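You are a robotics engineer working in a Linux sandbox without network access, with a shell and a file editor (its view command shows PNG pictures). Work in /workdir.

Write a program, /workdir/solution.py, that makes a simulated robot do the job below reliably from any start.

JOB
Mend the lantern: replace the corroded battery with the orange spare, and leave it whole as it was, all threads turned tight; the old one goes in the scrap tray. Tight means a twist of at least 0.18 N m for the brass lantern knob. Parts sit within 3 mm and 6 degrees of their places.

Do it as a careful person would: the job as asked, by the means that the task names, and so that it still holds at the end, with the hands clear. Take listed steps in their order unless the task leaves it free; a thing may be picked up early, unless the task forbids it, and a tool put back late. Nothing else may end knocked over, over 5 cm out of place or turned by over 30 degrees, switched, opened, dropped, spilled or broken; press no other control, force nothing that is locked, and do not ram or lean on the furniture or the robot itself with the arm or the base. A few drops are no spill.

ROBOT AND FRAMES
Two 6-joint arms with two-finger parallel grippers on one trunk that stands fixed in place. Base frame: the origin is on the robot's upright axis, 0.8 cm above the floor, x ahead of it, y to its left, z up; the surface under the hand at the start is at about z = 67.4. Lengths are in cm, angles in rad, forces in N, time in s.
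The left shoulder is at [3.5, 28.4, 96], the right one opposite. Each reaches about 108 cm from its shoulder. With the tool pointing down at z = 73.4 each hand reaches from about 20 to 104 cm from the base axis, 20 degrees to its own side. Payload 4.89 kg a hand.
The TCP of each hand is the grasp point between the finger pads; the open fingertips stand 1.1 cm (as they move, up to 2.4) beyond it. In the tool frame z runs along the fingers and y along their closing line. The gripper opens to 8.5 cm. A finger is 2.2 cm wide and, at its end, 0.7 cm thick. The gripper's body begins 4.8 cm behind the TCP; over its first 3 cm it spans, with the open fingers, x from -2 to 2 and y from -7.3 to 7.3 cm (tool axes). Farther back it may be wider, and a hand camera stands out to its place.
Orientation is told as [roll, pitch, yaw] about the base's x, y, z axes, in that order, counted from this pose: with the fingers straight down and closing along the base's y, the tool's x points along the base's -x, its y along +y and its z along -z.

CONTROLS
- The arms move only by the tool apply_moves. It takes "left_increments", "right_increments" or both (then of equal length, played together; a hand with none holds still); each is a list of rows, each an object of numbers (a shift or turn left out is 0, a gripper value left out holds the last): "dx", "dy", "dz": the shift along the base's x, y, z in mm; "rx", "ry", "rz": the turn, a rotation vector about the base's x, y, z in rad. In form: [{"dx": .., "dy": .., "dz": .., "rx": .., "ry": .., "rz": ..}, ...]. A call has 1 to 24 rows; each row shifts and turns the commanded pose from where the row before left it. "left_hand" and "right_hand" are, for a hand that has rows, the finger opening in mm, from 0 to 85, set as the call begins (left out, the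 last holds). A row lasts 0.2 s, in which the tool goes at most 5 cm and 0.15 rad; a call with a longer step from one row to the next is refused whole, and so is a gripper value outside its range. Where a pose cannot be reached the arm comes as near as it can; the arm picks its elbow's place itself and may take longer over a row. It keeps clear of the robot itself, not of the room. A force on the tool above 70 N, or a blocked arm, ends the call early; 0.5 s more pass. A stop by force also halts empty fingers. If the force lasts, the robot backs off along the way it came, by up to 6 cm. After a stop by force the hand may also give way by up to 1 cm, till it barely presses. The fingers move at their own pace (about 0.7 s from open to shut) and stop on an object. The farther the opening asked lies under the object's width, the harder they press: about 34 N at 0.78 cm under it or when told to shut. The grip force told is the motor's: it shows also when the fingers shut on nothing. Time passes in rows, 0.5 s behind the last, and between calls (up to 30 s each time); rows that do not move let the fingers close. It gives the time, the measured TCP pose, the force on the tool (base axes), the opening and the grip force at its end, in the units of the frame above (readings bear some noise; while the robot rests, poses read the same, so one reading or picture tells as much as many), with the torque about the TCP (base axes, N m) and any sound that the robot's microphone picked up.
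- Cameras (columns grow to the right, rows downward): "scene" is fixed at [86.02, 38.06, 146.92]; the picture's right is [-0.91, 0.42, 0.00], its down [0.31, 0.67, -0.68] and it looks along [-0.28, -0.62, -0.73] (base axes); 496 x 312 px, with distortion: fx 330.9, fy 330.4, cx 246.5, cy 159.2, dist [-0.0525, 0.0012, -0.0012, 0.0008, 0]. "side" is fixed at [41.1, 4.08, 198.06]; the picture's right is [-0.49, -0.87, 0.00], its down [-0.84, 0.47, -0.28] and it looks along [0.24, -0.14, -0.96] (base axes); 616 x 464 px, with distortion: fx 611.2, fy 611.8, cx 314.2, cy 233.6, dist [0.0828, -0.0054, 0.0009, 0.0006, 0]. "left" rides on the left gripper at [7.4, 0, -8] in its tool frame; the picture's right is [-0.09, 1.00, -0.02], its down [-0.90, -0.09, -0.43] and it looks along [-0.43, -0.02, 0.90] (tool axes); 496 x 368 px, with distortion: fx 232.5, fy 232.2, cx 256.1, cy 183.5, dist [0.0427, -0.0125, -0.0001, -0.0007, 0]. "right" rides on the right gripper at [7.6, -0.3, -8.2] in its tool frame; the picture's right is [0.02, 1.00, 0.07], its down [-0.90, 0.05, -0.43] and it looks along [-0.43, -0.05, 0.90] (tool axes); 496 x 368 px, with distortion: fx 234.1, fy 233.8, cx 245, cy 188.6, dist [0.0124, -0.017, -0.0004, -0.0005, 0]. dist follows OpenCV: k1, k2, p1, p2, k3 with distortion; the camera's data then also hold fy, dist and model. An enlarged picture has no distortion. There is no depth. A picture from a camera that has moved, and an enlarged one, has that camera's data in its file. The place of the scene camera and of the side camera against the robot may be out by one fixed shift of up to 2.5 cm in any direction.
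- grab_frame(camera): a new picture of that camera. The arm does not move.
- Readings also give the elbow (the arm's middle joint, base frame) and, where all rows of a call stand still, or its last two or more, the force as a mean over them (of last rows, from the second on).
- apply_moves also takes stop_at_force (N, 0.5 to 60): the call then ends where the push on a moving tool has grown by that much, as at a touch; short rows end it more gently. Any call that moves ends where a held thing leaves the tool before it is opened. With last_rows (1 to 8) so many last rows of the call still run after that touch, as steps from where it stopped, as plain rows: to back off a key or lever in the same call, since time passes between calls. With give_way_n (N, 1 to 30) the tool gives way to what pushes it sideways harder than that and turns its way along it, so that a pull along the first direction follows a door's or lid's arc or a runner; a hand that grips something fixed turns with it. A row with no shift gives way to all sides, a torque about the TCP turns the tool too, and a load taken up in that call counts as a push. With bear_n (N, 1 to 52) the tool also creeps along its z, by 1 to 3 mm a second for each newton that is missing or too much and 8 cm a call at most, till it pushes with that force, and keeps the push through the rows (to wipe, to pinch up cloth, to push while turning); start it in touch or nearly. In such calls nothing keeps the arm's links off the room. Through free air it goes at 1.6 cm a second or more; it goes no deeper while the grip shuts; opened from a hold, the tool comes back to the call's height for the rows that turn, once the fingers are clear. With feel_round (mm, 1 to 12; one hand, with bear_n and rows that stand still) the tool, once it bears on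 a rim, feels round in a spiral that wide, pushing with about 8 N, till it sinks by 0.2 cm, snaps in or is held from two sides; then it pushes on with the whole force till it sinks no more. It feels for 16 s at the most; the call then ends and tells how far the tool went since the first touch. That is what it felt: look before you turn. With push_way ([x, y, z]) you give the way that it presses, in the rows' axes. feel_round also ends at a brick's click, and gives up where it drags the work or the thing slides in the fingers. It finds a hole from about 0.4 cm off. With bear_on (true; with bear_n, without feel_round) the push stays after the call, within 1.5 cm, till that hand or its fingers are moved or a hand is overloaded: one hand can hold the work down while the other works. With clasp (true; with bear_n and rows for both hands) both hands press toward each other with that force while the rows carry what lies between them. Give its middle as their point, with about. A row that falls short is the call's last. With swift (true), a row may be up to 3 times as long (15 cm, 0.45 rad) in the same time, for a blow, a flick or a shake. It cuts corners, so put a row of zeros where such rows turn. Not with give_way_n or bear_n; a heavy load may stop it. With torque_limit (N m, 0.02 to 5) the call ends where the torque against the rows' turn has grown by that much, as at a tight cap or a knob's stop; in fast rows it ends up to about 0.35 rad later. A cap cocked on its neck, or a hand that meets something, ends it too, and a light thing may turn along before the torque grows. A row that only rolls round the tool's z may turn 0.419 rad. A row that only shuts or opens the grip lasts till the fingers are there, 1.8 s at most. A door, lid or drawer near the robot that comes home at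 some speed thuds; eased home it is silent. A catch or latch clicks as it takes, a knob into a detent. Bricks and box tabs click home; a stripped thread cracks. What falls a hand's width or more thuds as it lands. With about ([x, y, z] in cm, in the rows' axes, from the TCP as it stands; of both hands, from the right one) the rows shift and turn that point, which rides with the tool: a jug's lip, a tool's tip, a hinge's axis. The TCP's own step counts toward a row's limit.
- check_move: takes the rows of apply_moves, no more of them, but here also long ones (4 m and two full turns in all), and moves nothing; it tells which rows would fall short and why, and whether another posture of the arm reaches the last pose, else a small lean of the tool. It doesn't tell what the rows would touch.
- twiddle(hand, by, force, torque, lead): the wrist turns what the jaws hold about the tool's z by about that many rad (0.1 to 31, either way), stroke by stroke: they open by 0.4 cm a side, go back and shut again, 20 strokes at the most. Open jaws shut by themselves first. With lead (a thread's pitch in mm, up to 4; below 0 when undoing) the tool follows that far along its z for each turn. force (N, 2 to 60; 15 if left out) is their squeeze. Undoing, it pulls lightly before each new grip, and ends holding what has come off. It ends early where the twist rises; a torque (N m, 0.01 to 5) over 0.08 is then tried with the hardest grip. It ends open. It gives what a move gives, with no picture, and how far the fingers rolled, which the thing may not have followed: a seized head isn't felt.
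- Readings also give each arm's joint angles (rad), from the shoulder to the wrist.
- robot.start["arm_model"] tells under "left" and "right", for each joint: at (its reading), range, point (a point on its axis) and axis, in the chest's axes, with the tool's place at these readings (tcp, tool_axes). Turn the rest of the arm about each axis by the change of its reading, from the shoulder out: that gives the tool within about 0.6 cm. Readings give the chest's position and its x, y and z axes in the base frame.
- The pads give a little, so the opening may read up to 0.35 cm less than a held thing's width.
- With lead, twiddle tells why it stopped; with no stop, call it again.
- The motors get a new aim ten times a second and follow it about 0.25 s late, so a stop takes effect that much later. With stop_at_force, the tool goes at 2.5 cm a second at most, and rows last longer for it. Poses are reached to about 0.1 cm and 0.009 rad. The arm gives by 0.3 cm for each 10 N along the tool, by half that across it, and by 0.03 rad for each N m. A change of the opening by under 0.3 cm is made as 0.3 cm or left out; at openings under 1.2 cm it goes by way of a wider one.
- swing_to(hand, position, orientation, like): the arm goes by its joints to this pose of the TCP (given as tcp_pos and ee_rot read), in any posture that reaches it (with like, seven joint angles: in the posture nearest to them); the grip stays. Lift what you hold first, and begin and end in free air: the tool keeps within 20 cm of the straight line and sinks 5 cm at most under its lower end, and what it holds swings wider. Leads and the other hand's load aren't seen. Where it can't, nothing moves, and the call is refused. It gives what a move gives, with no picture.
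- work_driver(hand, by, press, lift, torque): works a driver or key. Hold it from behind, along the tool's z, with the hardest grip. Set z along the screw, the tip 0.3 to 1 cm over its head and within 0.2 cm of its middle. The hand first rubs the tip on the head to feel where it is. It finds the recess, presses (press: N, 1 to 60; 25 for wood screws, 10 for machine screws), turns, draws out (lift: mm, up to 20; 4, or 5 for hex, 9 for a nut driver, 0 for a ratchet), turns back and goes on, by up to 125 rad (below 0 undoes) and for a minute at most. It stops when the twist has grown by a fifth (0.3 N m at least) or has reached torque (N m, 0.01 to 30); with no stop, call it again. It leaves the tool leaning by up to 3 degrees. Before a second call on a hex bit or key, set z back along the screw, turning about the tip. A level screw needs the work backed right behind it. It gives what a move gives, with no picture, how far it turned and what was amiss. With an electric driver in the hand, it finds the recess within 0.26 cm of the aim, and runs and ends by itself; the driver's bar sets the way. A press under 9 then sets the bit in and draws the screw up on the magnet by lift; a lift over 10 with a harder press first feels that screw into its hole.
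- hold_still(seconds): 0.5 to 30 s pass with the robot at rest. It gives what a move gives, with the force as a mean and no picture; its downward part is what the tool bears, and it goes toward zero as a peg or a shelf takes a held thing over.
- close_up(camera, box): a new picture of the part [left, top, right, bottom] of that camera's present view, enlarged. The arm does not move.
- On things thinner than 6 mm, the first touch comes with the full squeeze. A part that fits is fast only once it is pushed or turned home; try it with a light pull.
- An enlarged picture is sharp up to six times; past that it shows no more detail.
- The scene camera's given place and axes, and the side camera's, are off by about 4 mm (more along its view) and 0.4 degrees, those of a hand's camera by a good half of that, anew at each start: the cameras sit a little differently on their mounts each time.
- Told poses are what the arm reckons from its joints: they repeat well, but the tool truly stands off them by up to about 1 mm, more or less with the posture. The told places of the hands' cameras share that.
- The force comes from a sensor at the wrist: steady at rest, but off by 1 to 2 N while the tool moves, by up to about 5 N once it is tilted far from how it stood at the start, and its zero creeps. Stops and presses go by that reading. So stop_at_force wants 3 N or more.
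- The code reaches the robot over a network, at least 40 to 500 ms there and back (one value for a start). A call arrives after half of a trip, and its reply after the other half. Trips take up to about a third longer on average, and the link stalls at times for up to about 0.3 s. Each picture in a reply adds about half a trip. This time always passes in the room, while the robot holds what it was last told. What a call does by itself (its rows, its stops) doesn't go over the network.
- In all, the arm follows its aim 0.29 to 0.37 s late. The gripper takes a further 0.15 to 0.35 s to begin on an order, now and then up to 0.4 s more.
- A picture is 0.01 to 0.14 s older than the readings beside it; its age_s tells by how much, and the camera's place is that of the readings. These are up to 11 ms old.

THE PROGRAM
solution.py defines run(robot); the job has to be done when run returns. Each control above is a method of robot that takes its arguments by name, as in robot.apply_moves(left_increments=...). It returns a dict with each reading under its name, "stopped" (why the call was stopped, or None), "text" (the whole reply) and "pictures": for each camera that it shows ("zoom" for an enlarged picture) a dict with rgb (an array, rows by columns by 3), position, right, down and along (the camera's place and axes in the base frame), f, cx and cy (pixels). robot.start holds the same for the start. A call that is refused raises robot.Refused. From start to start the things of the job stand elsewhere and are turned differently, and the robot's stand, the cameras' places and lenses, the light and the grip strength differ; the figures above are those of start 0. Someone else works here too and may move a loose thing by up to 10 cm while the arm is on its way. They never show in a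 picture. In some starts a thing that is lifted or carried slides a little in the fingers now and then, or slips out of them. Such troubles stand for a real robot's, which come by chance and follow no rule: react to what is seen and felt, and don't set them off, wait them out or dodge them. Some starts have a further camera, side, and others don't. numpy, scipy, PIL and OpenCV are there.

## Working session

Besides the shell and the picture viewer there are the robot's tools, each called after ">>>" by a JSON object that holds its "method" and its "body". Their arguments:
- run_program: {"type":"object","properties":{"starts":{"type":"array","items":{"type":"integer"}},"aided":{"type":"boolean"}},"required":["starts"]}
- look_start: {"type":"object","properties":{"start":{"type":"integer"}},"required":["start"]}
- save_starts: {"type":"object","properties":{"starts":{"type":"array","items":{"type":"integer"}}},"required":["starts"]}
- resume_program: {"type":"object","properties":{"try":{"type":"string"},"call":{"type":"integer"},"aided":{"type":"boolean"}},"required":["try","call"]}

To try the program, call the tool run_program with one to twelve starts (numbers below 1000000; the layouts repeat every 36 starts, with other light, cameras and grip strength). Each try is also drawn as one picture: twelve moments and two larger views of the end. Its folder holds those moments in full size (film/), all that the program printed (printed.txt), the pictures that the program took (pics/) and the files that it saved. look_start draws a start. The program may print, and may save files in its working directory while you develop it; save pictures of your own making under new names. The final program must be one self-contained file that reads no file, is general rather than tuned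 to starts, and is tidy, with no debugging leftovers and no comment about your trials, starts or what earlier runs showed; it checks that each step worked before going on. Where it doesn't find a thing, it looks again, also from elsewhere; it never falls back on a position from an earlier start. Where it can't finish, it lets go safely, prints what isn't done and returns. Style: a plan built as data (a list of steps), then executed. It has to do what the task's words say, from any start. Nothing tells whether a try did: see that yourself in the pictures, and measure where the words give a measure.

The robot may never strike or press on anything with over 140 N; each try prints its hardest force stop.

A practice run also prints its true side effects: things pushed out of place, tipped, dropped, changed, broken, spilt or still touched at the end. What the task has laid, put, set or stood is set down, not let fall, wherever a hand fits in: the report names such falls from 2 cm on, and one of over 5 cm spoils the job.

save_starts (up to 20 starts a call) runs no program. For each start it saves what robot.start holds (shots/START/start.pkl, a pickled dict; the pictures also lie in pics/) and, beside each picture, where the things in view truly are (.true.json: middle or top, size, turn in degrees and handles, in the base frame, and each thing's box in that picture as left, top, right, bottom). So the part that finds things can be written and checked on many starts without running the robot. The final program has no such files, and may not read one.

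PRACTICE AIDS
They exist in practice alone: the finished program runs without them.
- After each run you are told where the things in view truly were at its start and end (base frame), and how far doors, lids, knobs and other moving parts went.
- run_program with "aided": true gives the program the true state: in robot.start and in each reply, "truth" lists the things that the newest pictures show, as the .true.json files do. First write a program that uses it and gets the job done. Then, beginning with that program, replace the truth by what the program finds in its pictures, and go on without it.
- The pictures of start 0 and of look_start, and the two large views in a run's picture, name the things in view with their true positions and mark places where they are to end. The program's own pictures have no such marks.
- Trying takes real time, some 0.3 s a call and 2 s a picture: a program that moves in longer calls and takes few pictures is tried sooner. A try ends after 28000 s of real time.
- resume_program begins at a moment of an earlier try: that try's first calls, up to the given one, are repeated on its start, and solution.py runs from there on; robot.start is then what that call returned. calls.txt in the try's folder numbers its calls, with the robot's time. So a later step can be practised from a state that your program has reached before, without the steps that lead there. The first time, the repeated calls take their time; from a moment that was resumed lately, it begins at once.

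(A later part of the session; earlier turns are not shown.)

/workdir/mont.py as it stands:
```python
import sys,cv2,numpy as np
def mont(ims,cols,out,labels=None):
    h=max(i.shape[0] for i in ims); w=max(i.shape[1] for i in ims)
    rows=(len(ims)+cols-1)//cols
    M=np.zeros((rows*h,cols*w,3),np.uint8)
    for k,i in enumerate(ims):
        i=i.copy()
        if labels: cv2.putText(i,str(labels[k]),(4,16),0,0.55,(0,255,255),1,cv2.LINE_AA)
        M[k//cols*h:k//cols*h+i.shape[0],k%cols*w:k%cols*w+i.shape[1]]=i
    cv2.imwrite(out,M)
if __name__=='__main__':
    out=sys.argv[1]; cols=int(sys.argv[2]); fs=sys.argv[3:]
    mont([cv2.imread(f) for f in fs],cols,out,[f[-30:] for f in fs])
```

View /workdir/v/a.png

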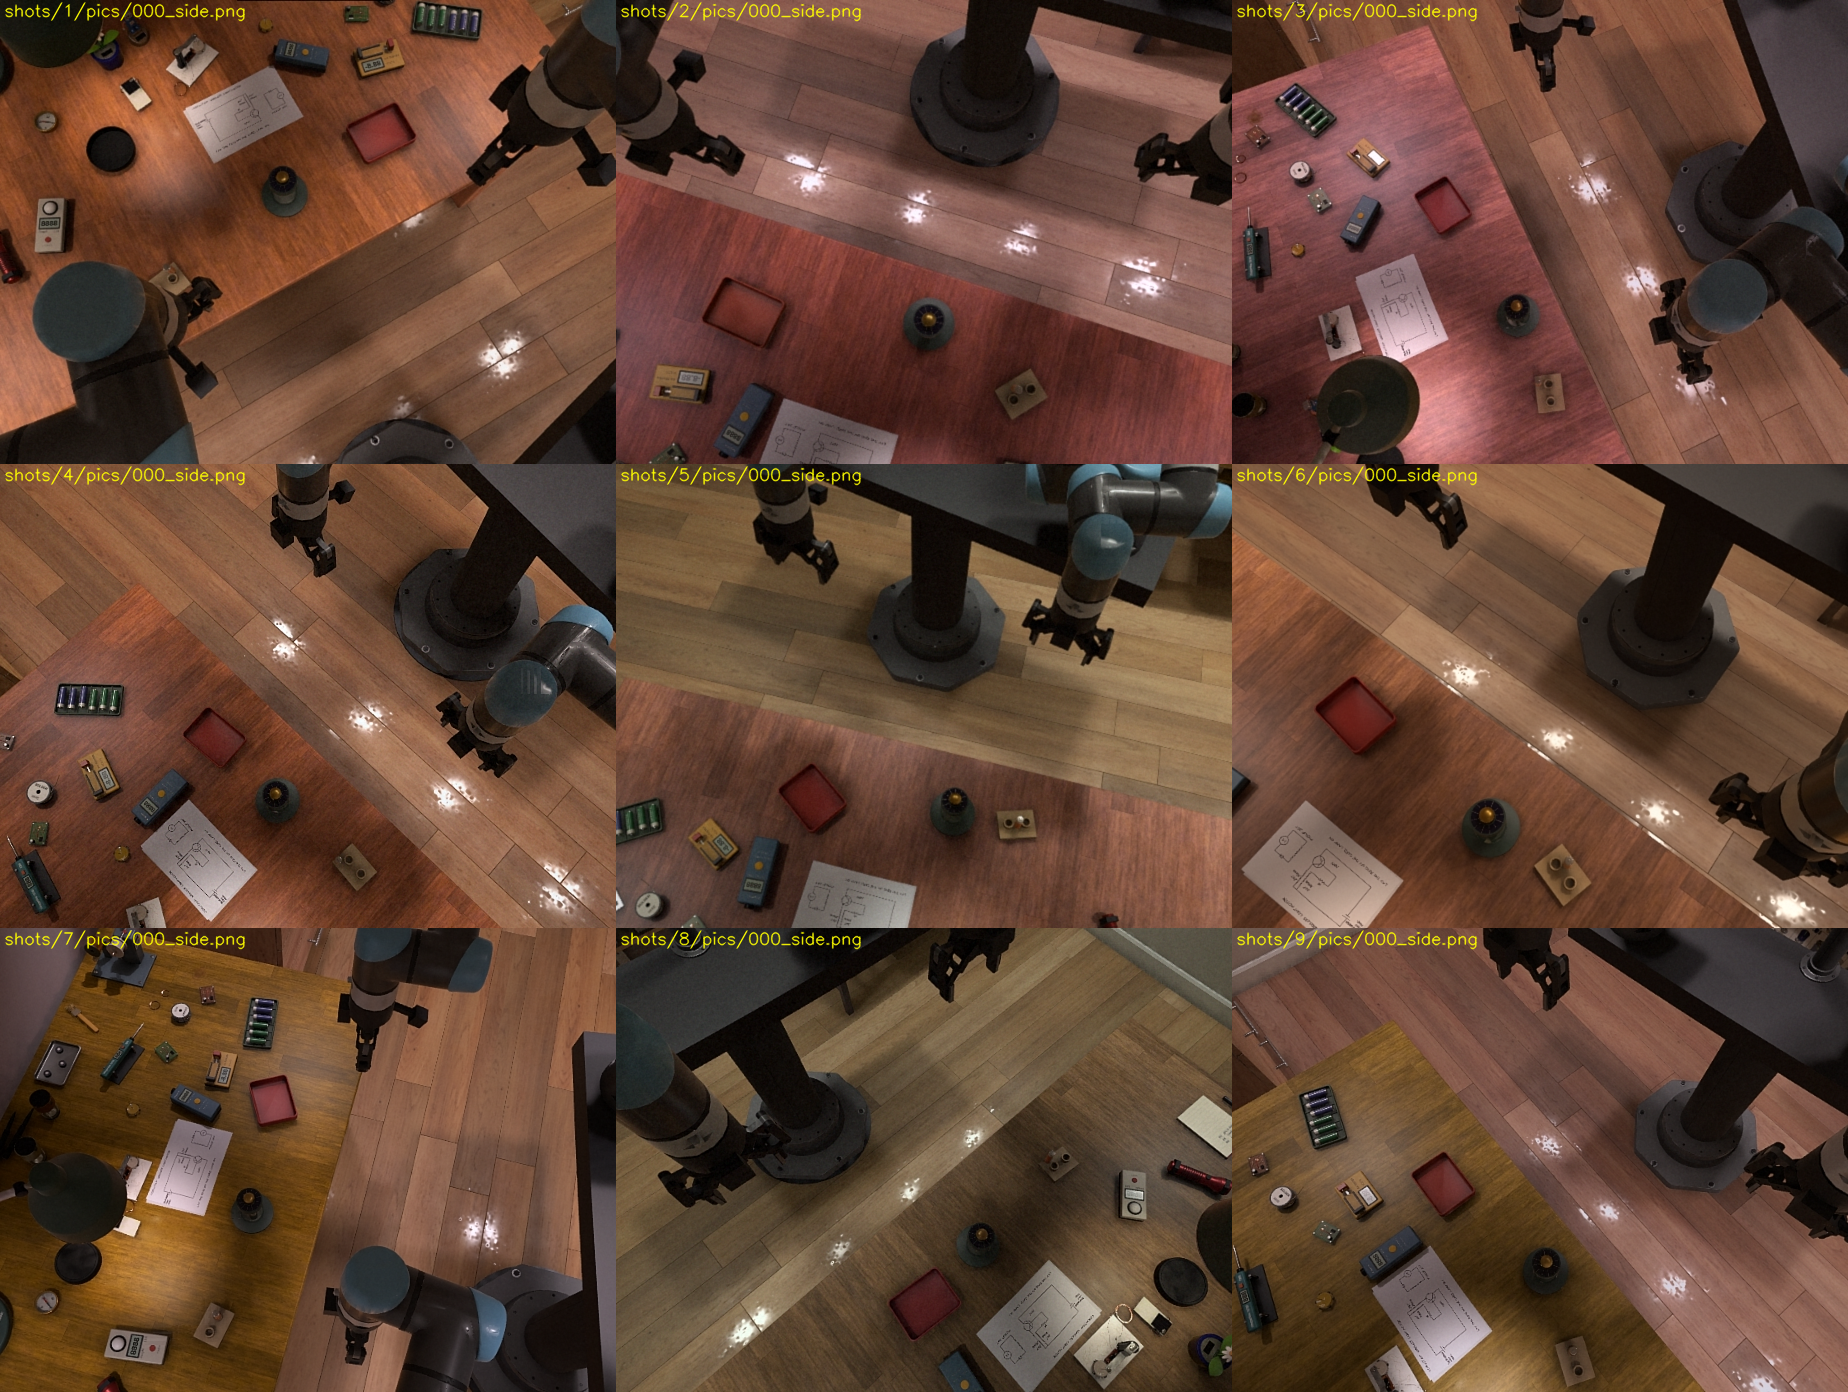

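```bash
cd /workdir && cat > lib0.py <<'E'
import numpy as np, cv2, pickle
from scipy.spatial.transform import Rotation as Rot
R0=np.diag([-1.,1,-1])
def rot_of(rpy): return Rot.from_euler('xyz',rpy).as_matrix()@R0
def rpy_of(R): return Rot.from_matrix(R@R0).as_euler('xyz')
def pose(yaw=0,pitch=0,roll=0): return rot_of([roll,pitch,yaw])
class Bot:
    def __init__(s,robot):
        s.r=robot; s.last=robot.start; s.truth={}; s.note(robot.start); s.n=0
    def note(s,rep):
        if 'left_tcp_pos' in rep: s.last=rep
        for t in rep.get('truth',[]) if isinstance(rep.get('truth',[]),list) else rep['truth']['things']:
            s.truth[t['name']]=t
        return rep
    def pos(s,h): return np.array(s.last[h+'_tcp_pos'],float)
    def R(s,h): return rot_of(s.last[h+'_ee_rot'])
    def st(s,h,tag=''):
        l=s.last
        print(tag,h,'t',l['clock'],'p',l[h+'_tcp_pos'],'r',l[h+'_ee_rot'],'F',l[h+'_ft_force'],'T',l[h+'_wrist_torque'],'w',l[h+'_gripper_width'],'g',l[h+'_gripper_force'],'stop',l['stopped'])
    def rows(s,h,p=None,R=None,step=4.5,astep=0.14):
        d=np.zeros(3) if p is None else np.array(p,float)-s.pos(h)
        rv=np.zeros(3) if R is None else Rot.from_matrix(R@s.R(h).T).as_rotvec()
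        n=int(max(1,np.ceil(np.linalg.norm(d)/step),np.ceil(np.linalg.norm(rv)/astep)))
        return [row(d/n,rv/n)]*n
    def play(s,h,rows,w=None,**kw):
        for i in range(0,len(rows),24):
            a={h+'_increments':rows[i:i+24]}
            if w is not None: a[h+'_hand']=w*10
            rep=s.note(s.r.apply_moves(**a,**kw))
            if rep['stopped']: print('STOP',rep['stopped']); break
        return rep
    def move(s,h,p=None,R=None,w=None,step=4.5,**kw):
        return s.play(h,s.rows(h,p,R,step),w,**kw)
    def shift(s,h,d,step=4.5,w=None,**kw):
        d=np.array(d,float); n=int(max(1,np.ceil(np.linalg.norm(d)/step)))
        return s.play(h,[row(d/n)]*n,w,**kw)
    def grip(s,h,w): return s.play(h,[row()],w)
    def pic(s,cam): return s.note(s.r.grab_frame(camera=cam))['pictures'][cam]
    def zoom(s,cam,P,size,name=None,p=None):
        if p is None: p=s.pic(cam)
        uv=proj(p,P); d=(np.array(P)-p['position'])@p['along']; h=size/2*p['f']/d
        H,W=p['rgb'].shape[:2]
        box=[max(0,uv[0]-h),max(0,uv[1]-h),min(W,uv[0]+h),min(H,uv[1]+h)]
        rep=s.note(s.r.close_up(camera=cam,box=[int(round(b)) for b in box]))
        z=rep['pictures']['zoom']
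        if name: 
            cv2.imwrite(name+'.png',z['rgb'][:,:,::-1]); pickle.dump((z,dict(s.truth)),open(name+'.pkl','wb'))
        return z
def row(d=(0,0,0),rv=(0,0,0)):
    return dict(dx=float(d[0]*10),dy=float(d[1]*10),dz=float(d[2]*10),rx=float(rv[0]),ry=float(rv[1]),rz=float(rv[2]))
def proj(p,P):
    q=np.asarray(P,float)-p['position']; z=q@p['along']; x=q@p['right']/z; y=q@p['down']/z
    k=p.get('dist')
    if k is not None:
        r2=x*x+y*y; g=1+k[0]*r2+k[1]*r2*r2
        x,y=x*g+2*k[2]*x*y+k[3]*(r2+2*x*x),y*g+k[2]*(r2+2*y*y)+2*k[3]*x*y
    return np.stack([p['cx']+p['f']*x,p['cy']+p.get('fy',p['f'])*y],-1)
E
cat > body.py <<'E'
def run(robot):
    b=Bot(robot)
    print(type(robot.start['truth']), robot.start['truth'])
    L=np.array(b.truth['cast lantern foot']['centre']); H=np.array(b.truth['spare cell holder']['centre'])
    z=b.zoom('scene',L,16,'z_scene'); print({k:(v if k!='rgb' else v.shape) for k,v in z.items()})
    b.zoom('side',L,16,'z_side')
    rep=b.move('right',L+[-5,0,14],pose()); b.st('right'); print(rep['text']); print(list(rep['pictures']))
    b.zoom('right',L,14,'z_r1')
    rep=b.move('right',L+[-12,0,8],pose(0,-0.5)); b.st('right')
    b.zoom('right',L,14,'z_r2')
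    rep=b.move('right',L+[-10,0,3],pose(0,-0.7)); b.st('right')
    b.zoom('right',L,14,'z_r3')
    b.zoom('right',L+[0,0,4],7,'z_r4')
    b.zoom('right',L+[0,0,-2],7,'z_r5')
    rep=b.move('right',L+[-20,-20,20],pose(0,0)); b.st('right')
    rep=b.move('left',H+[-5,0,12],pose()); b.st('left')
    b.zoom('left',H+[0,0,1],11,'z_l1')
    rep=b.move('left',H+[0,0,12],pose()); b.st('left')
    b.zoom('left',H+[0,0,1],11,'z_l2')
E
cat lib0.py body.py > solution.py
```

```text
(no output)
```

>>> {"method": "run_program", "body": {"starts": [0], "aided": true}}

```text
start 0: the program ran to its end; ended at 24 s after 24 calls; force stops 0; side effects: none; picture: runs/002_start0/film.png
truly, at the start (base frame, cm): cast lantern foot middle [84.7, -14.9, 72.9], turned -37.0 degrees; clear lantern globe middle [84.7, -14.9, 72.2], turned -37.0 degrees; solar lantern hood middle [84.7, -14.9, 76.1], turned -37.0 degrees; orange spare middle [79.1, 9.1, 71.0], turned 138.0 degrees; brass lantern knob middle [84.7, -14.9, 78.1], turned 175.0 degrees; corroded battery middle [83.7, -14.2, 72.5], turned -37.0 degrees; scrap top [80.3, -36.1, 67.8], turned -107.0 degrees; spare cell holder middle [80.9, 8.6, 68.7], turned -120.0 degrees; scrap tray middle [80.3, -36.1, 68.5], turned -107.0 degrees
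truly, at the end (base frame, cm): cast lantern foot middle [84.7, -14.9, 72.9], turned -37.0 degrees; clear lantern globe middle [84.7, -14.9, 72.2], turned -37.0 degrees; solar lantern hood middle [84.7, -14.9, 76.1], turned -37.0 degrees; orange spare middle [79.1, 9.1, 71.0], turned 138.0 degrees; brass lantern knob middle [84.7, -14.9, 78.1], turned 175.0 degrees; corroded battery middle [83.7, -14.2, 72.5], turned -37.0 degrees; scrap top [80.3, -36.1, 67.8], turned -107.0 degrees; spare cell holder middle [80.9, 8.6, 68.7], turned -120.0 degrees; scrap tray middle [80.3, -36.1, 68.5], turned -107.0 degrees; light meter power button middle [110.0, 19.2, 69.5], slid to -0.0 (shut 0.0, open 0.2); light meter middle [113.0, 18.1, 68.9], turned -110.0 degrees; battery tester middle [89.3, -49.1, 68.8], turned -85.0 degrees; blank sheet middle [101.3, -20.8, 67.4], its own corners [[96.4, -9.3, 67.4], [92.8, -30.0, 67.4], [106.2, -32.3, 67.4], [109.8, -11.6, 67.4]], 100% lying open; circuit drawing middle [101.2, -21.3, 67.5], its own corners [[96.6, -9.6, 67.5], [92.4, -30.3, 67.5], [105.8, -33.0, 67.6], [110.0, -12.4, 67.5]], 100% lying open; tester jaw middle [91.1, -51.9, 69.7], slid to 0.0 (shut 0.9, open 0.0); black plastic cover middle [117.8, 2.0, 68.4], turned -101.0 degrees
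truly, parts that move: tachometer button slides from 0 (shut) to 2 (open) mm: -0 at the start, -0 to -0 on the way, -0 at the end; tester jaw slides from 9 (shut) to 0 (open) mm: 0 at the start, 0 to 0 on the way, 0 at the end; light meter power button slides from 0 (shut) to 2 (open) mm: -0 at the start, -0 to -0 on the way, -0 at the end
 [79.1, 9.1, 71.0], 'size': [1.3, 1.2, 4.9], 'yaw': 138.0, 'tilt': 0, 'foot_top_z': [68.6, 73.5]}, {'name': 'brass lantern knob', 'centre': [84.7, -14.9, 78.1], 'size': [2.2, 2.2, 1.9], 'yaw': 175.0, 'tilt': 0, 'foot_top_z': [77.2, 79.1]}, {'name': 'corroded battery', 'centre': [83.7, -14.2, 72.5], 'size': [1.3, 1.2, 4.9], 'yaw': -37.0, 'tilt': 0, 'foot_top_z': [70.0, 74.9]}, {'name': 'scrap', 'top': [80.3, -36.1, 67.8], 'size': [11.2, 9.0], 'yaw': -107.0}, {'name': 'spare cell holder', 'centre': [80.9, 8.6, 68.7], 'size': [7.2, 5.4, 2.5], 'yaw': -120.0, 'tilt': 0, 'foot_top_z': [67.4, 69.9]}, {'name': 'scrap tray', 'centre': [80.3, -36.1, 68.5], 'size': [11.7, 9.6, 2.2], 'yaw': -107.0, 'tilt': 0, 'foot_top_z': [67.4, 69.6]}]
{'position': array([ 86.02,  38.06, 146.92]), 'right': array([-0.9079,  0.4191,  0.    ]), 'down': array([ 0.3076,  0.6663, -0.6793]), 'along': array([-0.2847, -0.6167, -0.7339]), 'f': 1689.5, 'cx': 654.5, 'cy': -127.4, 'age_s': 0.028, 'rgb': (312, 496, 3)}
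 right t 5.9 p [79.69, -14.98, 86.92] r [0.0, 0.0, 0.0] F [-0.2, 0.0, 0.1] T [-0.01, -0.04, -0.01] w 8.53 g 0.1 stop None
clock: 5.9
left_tcp_pos: [56.6, 19.05, 99.44]
left_ee_rot: [-0.002, 0.0, 0.0]
left_ft_force: [0.0, -0.3, 0.1]
left_wrist_torque: [0.05, 0.01, -0.01]
left_gripper_width: 8.53
left_gripper_force: 0.1
left_joint angles: [0.182, 0.175, 0.0, 1.768, 1.943, 1.569, 0.182]
left_elbow: [13.1, 39.98, 137.89]
right_tcp_pos: [79.69, -14.98, 86.92]
right_ee_rot: [0.0, 0.0, 0.0]
right_ft_force: [-0.2, 0.0, 0.1]
right_wrist_torque: [-0.01, -0.04, -0.01]
right_gripper_width: 8.53
right_gripper_force: 0.1
right_joint angles: [0.18, 0.81, 0.0, 1.131, 1.941, 1.571, 0.178]
right_elbow: [36.07, -35.8, 125.29]
right joints allow a turn about the tool's z of: [2.793, -3.142]
chest position: [0.0, -0.01, 96.0]
chest axes: [[1.0, 0.0, 0.0], [0.0, 1.0, 0.0], [0.0, 0.0, 1.0]]
[]
 right t 9.8 p [72.66, -14.8, 80.89] r [0.0, -0.496, 0.002] F [1.8, 0.4, 1.2] T [-0.04, 0.31, -0.08] w 8.53 g 0.0 stop None
 right t 12.4 p [74.69, -14.89, 75.91] r [0.005, -0.698, -0.009] F [1.7, 1.1, 1.8] T [-0.1, 0.35, -0.13] w 8.53 g 0.1 stop None
 right t 18.1 p [64.66, -34.91, 92.92] r [0.005, -0.012, 0.002] F [0.3, 0.1, -0.3] T [-0.03, 0.05, -0.01] w 8.53 g 0.0 stop None
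 left t 20.6 p [75.87, 8.63, 80.69] r [0.0, 0.003, 0.0] F [-0.1, 0.0, -0.2] T [-0.01, 0.0, 0.0] w 8.53 g 0.1 stop None
 left t 23.1 p [80.94, 8.63, 80.74] r [-0.002, 0.0, 0.0] F [-0.2, -0.4, -0.1] T [0.04, -0.01, 0.0] w 8.53 g 0.0 stop None
```

```bash
cd /workdir && ls -R runs/002_start0 | head -70; cat runs/002_start0/calls.txt | head -8 | cut -c1-300; cd runs/002_start0; f=$(find . -name 'z_*.png' | sort); python3 ../../mont.py ../../v/a.png 3 $f
```

```text
runs/002_start0:
calls.txt
film
film.png
pics
printed.txt
solution.py
z_l1.pkl
z_l1.png
z_l2.pkl
z_l2.png
z_r1.pkl
z_r1.png
z_r2.pkl
z_r2.png
z_r3.pkl
z_r3.png
z_r4.pkl
z_r4.png
z_r5.pkl
z_r5.png
z_scene.pkl
z_scene.png
z_side.pkl
z_side.png

runs/002_start0/film:
00_0s.png
01_0s.png
02_0s.png
03_6s.png
04_6s.png
05_12s.png
06_12s.png
07_18s.png
08_18s.png
09_24s.png
10_24s.png
11_24s.png

runs/002_start0/pics:
000_left.json
000_left.png
000_right.json
000_right.png
000_scene.json
000_scene.png
000_side.json
000_side.png
001_scene.json
001_scene.png
002_zoom.json
002_zoom.png
003_side.json
003_side.png
004_zoom.json
004_zoom.png
007_right.json
007_right.png
008_zoom.json
008_zoom.png
010_right.json
010_right.png
011_zoom.json
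011_zoom.png
014_right.json
014_right.png
015_zoom.json
015_zoom.png
016_right.json
1 0.2 s grab_frame
2 0.8 s close_up
3 1.3 s grab_frame
4 1.9 s close_up
5 5.9 s apply_moves
6 6.2 s grab_frame
7 6.8 s close_up
8 9.8 s apply_moves
```

View /workdir/v/a.png

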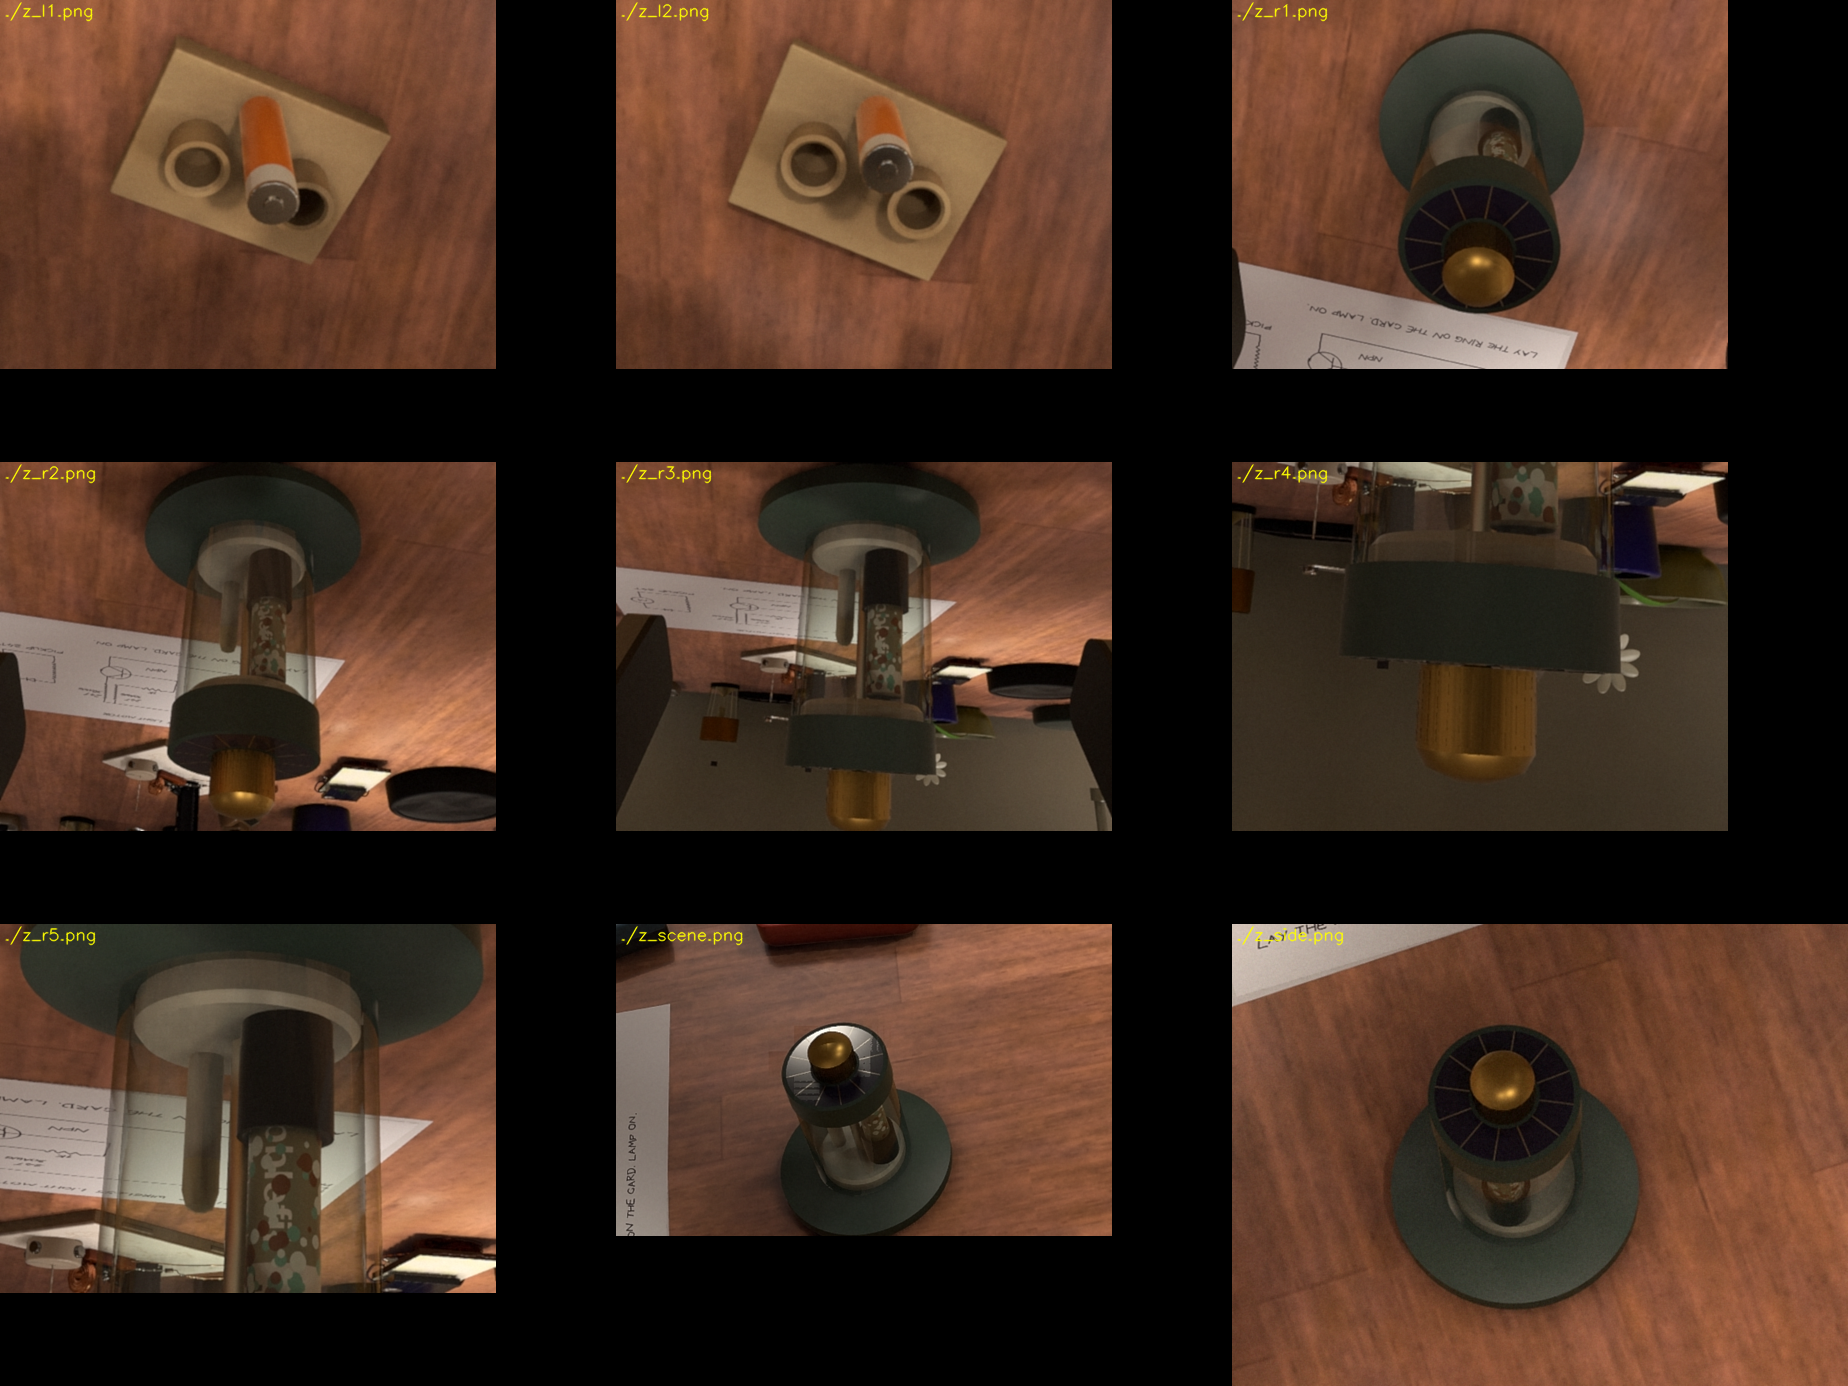

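```bash
cd /workdir && cat > reach.py <<'E'
import json,pickle,glob,sys,os,numpy as np
for s in sorted(int(x) for x in os.listdir('shots')):
    T={}
    for f in glob.glob(f'shots/{s}/pics/*.true.json'):
        for t in json.load(open(f))['things']:
            T[t['name']]=t
    print(s,end=': ')
    for n in ('cast lantern foot','orange spare','scrap'):
        t=T.get(n); c=np.array(t.get('centre',t.get('top')))
        print(n[-5:],c[:2],'L %.0f R %.0f'%(np.hypot(c[0]-6,c[1]-42),np.hypot(c[0]-6,c[1]+42)),end=' | ')
    f=T['cast lantern foot']; z0=f['foot_top_z'][0]
    print('z0',z0,'yaw',f['yaw'],'tilt',T['orange spare']['tilt'],T['corroded battery']['tilt'],'off %.2f'%np.hypot(*(np.array(T['corroded battery']['centre'])-f['centre'])[:2]))
E
python3 reach.py
cat > body.py <<'E'
def tr(b,*names):
    b.pic('side')
    for n,t in b.truth.items():
        if any(k in n for k in names): print('   T',n,t.get('centre'),t.get('yaw'),t.get('tilt'))
def run(robot):
    b=Bot(robot); h='right'
    L=np.array(b.truth['cast lantern foot']['centre']); K=np.array(b.truth['brass lantern knob']['centre'])
    z0=b.truth['cast lantern foot']['foot_top_z'][0]
    b.move(h,[78,-25,85],pose(0),w=0)
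    b.move(h,[78,-25,z0+4],pose(np.pi/2))
    for w in (0,1.3,2.2,3.5,5.2,7,8.5):
        b.grip(h,w); b.st(h)
        rep=b.shift(h,[0,0,-3.5],step=0.15,stop_at_force=4); b.st(h,'touch %.1f'%w)
        if w==0: print(rep['text'])
        b.move(h,[78,-25,z0+3.5])
    b.move(h,[78,-25,86],w=3.4)
    b.move(h,[K[0],K[1],86],pose(0))
    b.move(h,[K[0],K[1],77.2+2.35+0.35],step=1.5); b.st(h)
    b.grip(h,1.9); b.st(h,'grip'); tr(b,'lantern')
    for i in range(3):
        rep=b.note(robot.twiddle(hand=h,by=-6.3,force=30,lead=-1.0)); b.st(h,'tw'); print([l for l in rep['text'].split('\n') if not l.startswith(('left','right_','chest'))],[k for k in rep if not k.startswith(('left','right_','chest'))])
        tr(b,'lantern'); b.zoom('scene',L,16,'z_s%d'%i)
        if rep['stopped']: break
E
cat lib0.py body.py > solution.py
```

```text
0:  foot [ 84.7 -14.9] L 97 R 83 | spare [79.1  9.1] L 80 R 89 | scrap [ 80.3 -36.1] L 108 R 75 | z0 67.4 yaw -37.0 tilt 0 0 off 1.22
1:  foot [ 78.2 -23.3] L 97 R 75 | spare [80.6  2.9] L 84 R 87 | scrap [ 74.8 -46.3] L 112 R 69 | z0 68.3 yaw -148.0 tilt 0 0 off 1.22
2:  foot [81.4  5.7] L 84 R 89 | spare [87.8 23.3] L 84 R 105 | scrap [ 88.9 -26.4] L 107 R 84 | z0 70.7 yaw -87.0 tilt 0 0 off 1.30
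3:  foot [79.9 34.5] L 74 R 106 | spare [78.5 49.1] L 73 R 116 | scrap [91.6  6.6] L 93 R 98 | z0 67.9 yaw -77.0 tilt 0 0 off 1.24
4:  foot [92.3 20.8] L 89 R 107 | spare [90.  37.9] L 84 R 116 | scrap [95.  2.] L 98 R 99 | z0 63.9 yaw -15.0 tilt 0 0 off 1.26
5:  foot [73.4 37.9] L 68 R 105 | spare [70.  50.2] L 65 R 112 | scrap [83.6 11.8] L 83 R 94 | z0 64.8 yaw -69.0 tilt 0 0 off 1.26
6:  foot [81.  6.] L 83 R 89 | spare [78.5 19. ] L 76 R 95 | scrap [ 79.7 -23.8] L 99 R 76 | z0 66.1 yaw -133.0 tilt 0 0 off 1.20
7:  foot [83.  -8.9] L 92 R 84 | spare [86.3 13.8] L 85 R 98 | scrap [ 82.5 -36.3] L 109 R 77 | z0 67.2 yaw -63.0 tilt 0 0 off 1.21
8:  foot [86.2  6.5] L 88 R 94 | spare [82.  30.7] L 77 R 105 | scrap [88.2 -9. ] L 97 R 89 | z0 67.9 yaw -85.0 tilt 0 0 off 1.20
9:  foot [85.9 -2.2] L 91 R 89 | spare [93.8 11.1] L 93 R 103 | scrap [ 86.6 -30.6] L 108 R 81 | z0 72.6 yaw -98.0 tilt 0 0 off 1.22
10:  foot [81.1 29.9] L 76 R 104 | spare [80.4 42.8] L 74 R 113 | scrap [88.3  4.9] L 90 R 95 | z0 67.5 yaw -135.0 tilt 0 0 off 1.13
11:  foot [ 78.5 -15.4] L 92 R 77 | spare [82.9 10.9] L 83 R 93 | scrap [ 77.7 -28.9] L 101 R 73 | z0 69.1 yaw -116.0 tilt 0 0 off 1.21
12:  foot [81.  10.1] L 82 R 91 | spare [74.9 34.2] L 69 R 103 | scrap [ 72.7 -12.8] L 86 R 73 | z0 72.6 yaw -114.0 tilt 0 0 off 1.21
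13:  foot [75.9 13.1] L 76 R 89 | spare [80.  34.4] L 74 R 106 | scrap [89.5 -3.7] L 95 R 92 | z0 67.3 yaw -59.0 tilt 0 0 off 1.17
14:  foot [ 92.4 -17.9] L 105 R 90 | spare [97.7 11. ] L 97 R 106 | scrap [ 86.7 -35.3] L 112 R 81 | Traceback (most recent call last):
  File "/workdir/reach.py", line 12, in <module>
    print('z0',z0,'yaw',f['yaw'],'tilt',T['orange spare']['tilt'],T['corroded battery']['tilt'],'off %.2f'%np.hypot(*(np.array(T['corroded battery']['centre'])-f['centre'])[:2]))
                                                                  ~^^^^^^^^^^^^^^^^^^^^
KeyError: 'corroded battery'
```

>>> {"method": "run_program", "body": {"starts": [0], "aided": true}}

```text
start 0: the program ran to its end; ended at 184 s after 40 calls; force stops 0; side effects: the hand isn't clear of gl foot; gl knob was turned back after it was tightened; picture: runs/003_start0/film.png
truly, at the start (base frame, cm): cast lantern foot middle [84.7, -14.9, 72.9], turned -37.0 degrees; clear lantern globe middle [84.7, -14.9, 72.2], turned -37.0 degrees; solar lantern hood middle [84.7, -14.9, 76.1], turned -37.0 degrees; orange spare middle [79.1, 9.1, 71.0], turned 138.0 degrees; brass lantern knob middle [84.7, -14.9, 78.1], turned 175.0 degrees; corroded battery middle [83.7, -14.2, 72.5], turned -37.0 degrees; scrap top [80.3, -36.1, 67.8], turned -107.0 degrees; spare cell holder middle [80.9, 8.6, 68.7], turned -120.0 degrees; scrap tray middle [80.3, -36.1, 68.5], turned -107.0 degrees
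truly, at the end (base frame, cm): cast lantern foot middle [84.6, -14.9, 72.9], turned -32.0 degrees; clear lantern globe middle [84.6, -14.9, 72.2], turned -32.0 degrees; solar lantern hood middle [84.6, -14.9, 76.1], turned -32.0 degrees; orange spare middle [79.1, 9.1, 71.0], turned 138.0 degrees; brass lantern knob middle [84.6, -14.9, 78.4], turned 176.0 degrees; corroded battery middle [83.6, -14.2, 72.5], turned -32.0 degrees; scrap top [80.3, -36.1, 67.8], turned -107.0 degrees; blank sheet middle [101.3, -20.8, 67.4], its own corners [[96.4, -9.3, 67.4], [92.8, -30.0, 67.4], [106.2, -32.3, 67.4], [109.8, -11.6, 67.4]], 100% lying open; circuit drawing middle [101.2, -21.3, 67.5], its own corners [[96.6, -9.6, 67.5], [92.4, -30.3, 67.5], [105.8, -33.0, 67.6], [110.0, -12.4, 67.5]], 100% lying open; scrap tray middle [80.3, -36.1, 68.5], turned -107.0 degrees; spare cell holder middle [80.9, 8.6, 68.7], turned -120.0 degrees; tachometer button middle [97.0, -37.1, 70.2], slid to -0.0 (shut 0.0, open 0.2); optical tachometer middle [98.2, -37.0, 68.8], turned -87.0 degrees; white rotor middle [115.3, -22.7, 70.0], turned -151.0 degrees; solar transmitter board middle [116.1, -5.8, 68.1], turned -101.0 degrees; tile-mounted pulse motor middle [117.5, -19.7, 70.6], turned -138.0 degrees
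truly, parts that move: tachometer button slides from 0 (shut) to 2 (open) mm: -0 at the start, -0 to -0 on the way, -0 at the end; tester jaw slides from 9 (shut) to 0 (open) mm: 0 at the start, 0 to 0 on the way, 0 at the end
ar along as the tool got
 right t 44.1 p [77.97, -24.97, 70.9] r [0.004, -0.002, 1.569] F [0.0, 0.2, -0.7] T [-0.04, 0.0, 0.0] w 8.48 g 0.0 stop None
STOP stopped in row 19 (right hand): the force on the tool changed by as much as was asked; the commanded pose now lies on the row's line, as far along as the tool got
touch 8.5 right t 48.8 p [78.05, -25.0, 68.5] r [0.002, -0.002, 1.569] F [-0.7, 0.0, 1.0] T [-0.03, -0.08, -0.01] w 8.53 g 0.2 stop stopped in row 19 (right hand): the force on the tool changed by as much as was asked; the commanded pose now lies on the row's line, as far along as the tool got
 right t 57.5 p [84.74, -14.89, 79.96] r [0.0, 0.004, 0.006] F [0.0, 0.3, 0.2] T [-0.05, -0.02, 0.0] w 3.43 g 0.0 stop None
grip right t 59.1 p [84.74, -14.91, 79.97] r [0.0, 0.002, 0.006] F [0.0, 0.4, -0.2] T [-0.07, -0.02, 0.01] w 2.16 g 19.0 stop None
   T cast lantern foot [84.7, -14.9, 72.9] -37.0 0
   T clear lantern globe [84.7, -14.9, 72.2] -37.0 0
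   T solar lantern hood [84.7, -14.9, 76.1] -37.0 0
   T brass lantern knob [84.7, -14.9, 78.1] 175.0 0
tw right t 98.8 p [84.63, -14.91, 80.05] r [0.006, 0.0, 0.012] F [-0.5, 0.1, -0.5] T [-0.01, -0.07, -0.01] w 3.24 g 0.1 stop None
['clock: 98.8', 'fingers rolled: -6.301', 'strokes: 4'] ['stopped', 'text', 'clock', 'fingers rolled', 'strokes', 'truth', 'pictures']
   T cast lantern foot [84.8, -14.9, 72.9] -34.0 0
   T clear lantern globe [84.8, -14.9, 72.2] -34.0 0
   T solar lantern hood [84.8, -14.9, 76.1] -34.0 0
   T brass lantern knob [84.8, -14.9, 78.2] 175.0 0
tw right t 140.6 p [84.61, -14.88, 80.19] r [0.004, -0.002, 0.025] F [-0.4, 0.1, -0.3] T [-0.03, -0.07, 0.0] w 3.24 g 0.1 stop None
['clock: 140.6', 'fingers rolled: -6.301', 'strokes: 4'] ['stopped', 'text', 'clock', 'fingers rolled', 'strokes', 'truth', 'pictures']
   T cast lantern foot [84.7, -14.9, 72.9] -32.0 0
   T clear lantern globe [84.7, -14.9, 72.2] -32.0 0
   T solar lantern hood [84.7, -14.9, 76.1] -32.0 0
   T brass lantern knob [84.7, -14.9, 78.3] 176.0 0
tw right t 181.8 p [84.63, -14.88, 80.32] r [0.009, -0.007, 0.037] F [-0.3, 0.2, 0.4] T [-0.04, -0.06, 0.0] w 3.24 g 0.1 stop None
['clock: 181.8', 'fingers rolled: -6.301', 'strokes: 4'] ['stopped', 'text', 'clock', 'fingers rolled', 'strokes', 'truth', 'pictures']
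   T cast lantern foot [84.6, -14.9, 72.9] -32.0 0
   T clear lantern globe [84.6, -14.9, 72.2] -32.0 0
   T solar lantern hood [84.6, -14.9, 76.1] -32.0 0
   T brass lantern knob [84.6, -14.9, 78.4] 176.0 0
```

```bash
cd /workdir; grep -E "^touch" runs/003_start0/printed.txt | cut -c1-130; sed -n 3,4p runs/003_start0/printed.txt | cut -c1-300;  grep -vE "^(left|right|chest| right|touch|STOP|   T|tw|\[)" runs/003_start0/printed.txt | head -5 | cut -c1-300
cat > body.py <<'E'
def tr(b,*names):
    b.pic('scene')
    for n,t in b.truth.items():
        if any(k in n for k in names): print('   T',n[-8:],t.get('centre'),t.get('yaw'),t.get('tilt'),end=';')
    print()
def ex(rep): print([l for l in rep['text'].split('\n') if not l.startswith(('left','right_','chest'))])
def run(robot):
    b=Bot(robot); h='right'
    L=np.array([84.6,-14.9,72.9])
    for i in range(12):
        rep=b.note(robot.twiddle(hand=h,by=-3.1,force=15,lead=-1.0)); b.st(h,'tw'); ex(rep)
        tr(b,'foot','knob')
        if rep['stopped'] or rep['right_gripper_width']<2.5: break
E
cat lib0.py body.py > solution.py
```

```text
touch 0.0 right t 10.8 p [77.97, -25.03, 69.75] r [0.005, -0.002, 1.569] F [0.3, 0.4, 0.6] T [-0.04, 0.04, 0.01] w 0.0 g 19.5 stop
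touch 1.3 right t 16.7 p [78.0, -25.02, 69.8] r [0.005, -0.002, 1.569] F [-0.4, 0.6, 0.9] T [-0.07, -0.03, -0.01] w 1.27 g 0.0 sto
touch 2.2 right t 22.2 p [78.02, -25.06, 69.8] r [0.004, -0.002, 1.569] F [0.1, -0.1, 0.6] T [0.01, 0.03, 0.01] w 2.19 g 0.0 stop 
touch 3.5 right t 28.1 p [77.95, -24.92, 69.68] r [0.004, -0.002, 1.569] F [0.2, 0.2, 1.2] T [-0.04, 0.06, -0.01] w 3.48 g 0.1 sto
touch 5.2 right t 34.3 p [78.02, -25.02, 69.46] r [0.004, -0.002, 1.569] F [-0.5, 0.1, 0.9] T [-0.02, -0.05, 0.0] w 5.21 g 0.0 sto
touch 7.0 right t 41.2 p [78.06, -24.98, 69.02] r [0.004, -0.002, 1.569] F [0.0, 0.1, 0.9] T [-0.03, -0.01, 0.0] w 6.99 g 0.6 stop
touch 8.5 right t 48.8 p [78.05, -25.0, 68.5] r [0.002, -0.002, 1.569] F [-0.7, 0.0, 1.0] T [-0.03, -0.08, -0.01] w 8.53 g 0.2 sto
touch 0.0 right t 10.8 p [77.97, -25.03, 69.75] r [0.005, -0.002, 1.569] F [0.3, 0.4, 0.6] T [-0.04, 0.04, 0.01] w 0.0 g 19.5 stop stopped in row 14 (right hand): the force on the tool changed by as much as was asked; the commanded pose now lies on the row's line, as far along as the tool got
clock: 10.8
clock: 10.8
stopped in row 14 (right hand): the force on the tool changed by as much as was asked; the commanded pose now lies on the row's line, as far along as the tool got
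grip right t 59.1 p [84.74, -14.91, 79.97] r [0.0, 0.002, 0.006] F [0.0, 0.4, -0.2] T [-0.07, -0.02, 0.01] w 2.16 g 19.0 stop None
```

>>> {"method": "resume_program", "body": {"try": "runs/003_start0", "call": 40, "aided": true}}

```text
start 0: the program ran to its end; ended at 429 s after 18 calls; force stops 0; side effects: gl knob is still touched; picture: runs/004_start0/film.png
truly, at the start (base frame, cm): cast lantern foot middle [84.7, -14.9, 72.9], turned -37.0 degrees; clear lantern globe middle [84.7, -14.9, 72.2], turned -37.0 degrees; solar lantern hood middle [84.7, -14.9, 76.1], turned -37.0 degrees; orange spare middle [79.1, 9.1, 71.0], turned 138.0 degrees; brass lantern knob middle [84.7, -14.9, 78.1], turned 175.0 degrees; corroded battery middle [83.7, -14.2, 72.5], turned -37.0 degrees; scrap top [80.3, -36.1, 67.8], turned -107.0 degrees; spare cell holder middle [80.9, 8.6, 68.7], turned -120.0 degrees; scrap tray middle [80.3, -36.1, 68.5], turned -107.0 degrees
truly, at the end (base frame, cm): cast lantern foot middle [84.6, -15.5, 72.9], turned -100.0 degrees; clear lantern globe middle [84.6, -15.5, 72.2], turned -100.0 degrees; solar lantern hood middle [84.6, -15.5, 76.1], turned -100.0 degrees; orange spare middle [79.1, 9.1, 71.0], turned 138.0 degrees; brass lantern knob middle [84.6, -15.5, 79.1], turned -95.0 degrees; corroded battery middle [84.8, -14.3, 72.5], turned -100.0 degrees; scrap top [80.3, -36.1, 67.8], turned -107.0 degrees; blank sheet middle [101.3, -20.8, 67.4], its own corners [[96.4, -9.3, 67.4], [92.8, -30.0, 67.4], [106.2, -32.3, 67.4], [109.8, -11.6, 67.4]], 100% lying open; circuit drawing middle [101.2, -21.3, 67.5], its own corners [[96.6, -9.6, 67.5], [92.4, -30.3, 67.5], [105.8, -33.0, 67.6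], [110.0, -12.4, 67.5]], 100% lying open; scrap tray middle [80.3, -36.1, 68.5], turned -107.0 degrees; tachometer button middle [97.0, -37.1, 70.2], slid to -0.0 (shut 0.0, open 0.2); spare cell holder middle [80.9, 8.6, 68.7], turned -120.0 degrees; optical tachometer middle [98.2, -37.0, 68.8], turned -87.0 degrees; white rotor middle [115.3, -22.7, 70.0], turned -151.0 degrees; solar transmitter board middle [116.1, -5.8, 68.1], turned -101.0 degrees; tile-mounted pulse motor middle [117.5, -19.7, 70.6], turned -138.0 degrees
truly, parts that move: tachometer button slides from 0 (shut) to 2 (open) mm: -0 at the start, -0 to -0 on the way, -0 at the end; tester jaw slides from 9 (shut) to 0 (open) mm: 0 at the start, 0 to 0 on the way, 0 at the end
4, 1.045] F [-0.2, 0.2, -0.2] T [-0.04, -0.04, -0.01] w 3.24 g 0.0 stop None
['clock: 206.9', 'fingers rolled: -3.107', 'strokes: 3']
   T ern foot [84.6, -14.9, 72.9] -31.0 0;   T ern knob [84.6, -14.9, 78.5] -7.0 0;
tw right t 227.8 p [84.52, -15.04, 80.58] r [0.014, -0.02, 2.056] F [0.0, 0.2, -0.2] T [-0.07, -0.02, -0.02] w 3.24 g 0.0 stop None
['clock: 227.8', 'fingers rolled: -3.107', 'strokes: 3']
   T ern foot [84.5, -15.1, 72.9] -31.0 0;   T ern knob [84.5, -15.1, 78.5] 170.0 0;
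tw right t 259.9 p [84.54, -15.04, 80.69] r [0.017, -0.018, 1.986] F [0.1, -0.1, -0.2] T [-0.02, 0.02, -0.01] w 3.24 g 0.1 stop None
['clock: 259.9', 'fingers rolled: -3.107', 'strokes: 3']
   T ern foot [84.5, -15.0, 72.9] -31.0 0;   T ern knob [84.5, -15.0, 78.6] -13.0 0;
tw right t 292.6 p [84.6, -15.03, 80.8] r [0.034, -0.018, 1.92] F [-0.6, -0.6, 0.1] T [0.08, -0.11, -0.01] w 3.24 g 0.2 stop None
['clock: 292.6', 'fingers rolled: -3.107', 'strokes: 3']
   T ern foot [84.5, -15.1, 72.9] -31.0 0;   T ern knob [84.6, -15.0, 78.6] 163.0 0;
tw right t 324.1 p [84.61, -15.1, 80.85] r [0.038, -0.012, 1.852] F [0.1, -0.4, -0.2] T [0.02, 0.0, -0.02] w 3.24 g 0.1 stop None
['clock: 324.1', 'fingers rolled: -3.107', 'strokes: 3']
   T ern foot [84.5, -15.1, 72.9] -26.0 0;   T ern knob [84.5, -15.1, 78.6] -23.0 0;
tw right t 356.8 p [84.5, -15.21, 80.86] r [0.042, -0.008, 1.784] F [0.0, 0.2, 0.1] T [-0.05, -0.01, -0.01] w 3.24 g 0.1 stop None
['clock: 356.8', 'fingers rolled: -3.107', 'strokes: 3']
   T ern foot [84.4, -15.3, 72.9] 141.0 0;   T ern knob [84.5, -15.3, 78.6] 151.0 0;
tw right t 378.2 p [84.53, -15.3, 81.01] r [0.021, -0.039, 2.799] F [0.1, -0.3, 0.1] T [0.01, -0.02, -0.02] w 3.24 g 0.0 stop None
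['clock: 378.2', 'fingers rolled: -3.107', 'strokes: 2']
   T ern foot [84.4, -15.3, 72.9] 141.0 0;   T ern knob [84.4, -15.3, 78.6] -32.0 0;
tw right t 410.5 p [84.6, -15.42, 81.04] r [0.031, -0.037, 2.733] F [0.0, -0.1, 0.0] T [0.0, -0.03, 0.0] w 3.24 g 0.1 stop None
['clock: 410.5', 'fingers rolled: -3.107', 'strokes: 3']
   T ern foot [84.6, -15.5, 72.9] -100.0 0;   T ern knob [84.7, -15.5, 78.6] 143.0 0;
tw right t 427.9 p [84.81, -15.45, 81.55] r [0.031, -0.038, 2.735] F [0.1, -0.4, -0.8] T [0.03, 0.0, -0.02] w 2.13 g 33.7 stop it has come off its thread and is still held
['clock: 427.9', 'fingers rolled: -2.094', 'strokes: 2', 'stopped: it has come off its thread and is still held']
   T ern foot [84.6, -15.5, 72.9] -100.0 0;   T ern knob [84.6, -15.5, 79.1] -95.0 5;
```

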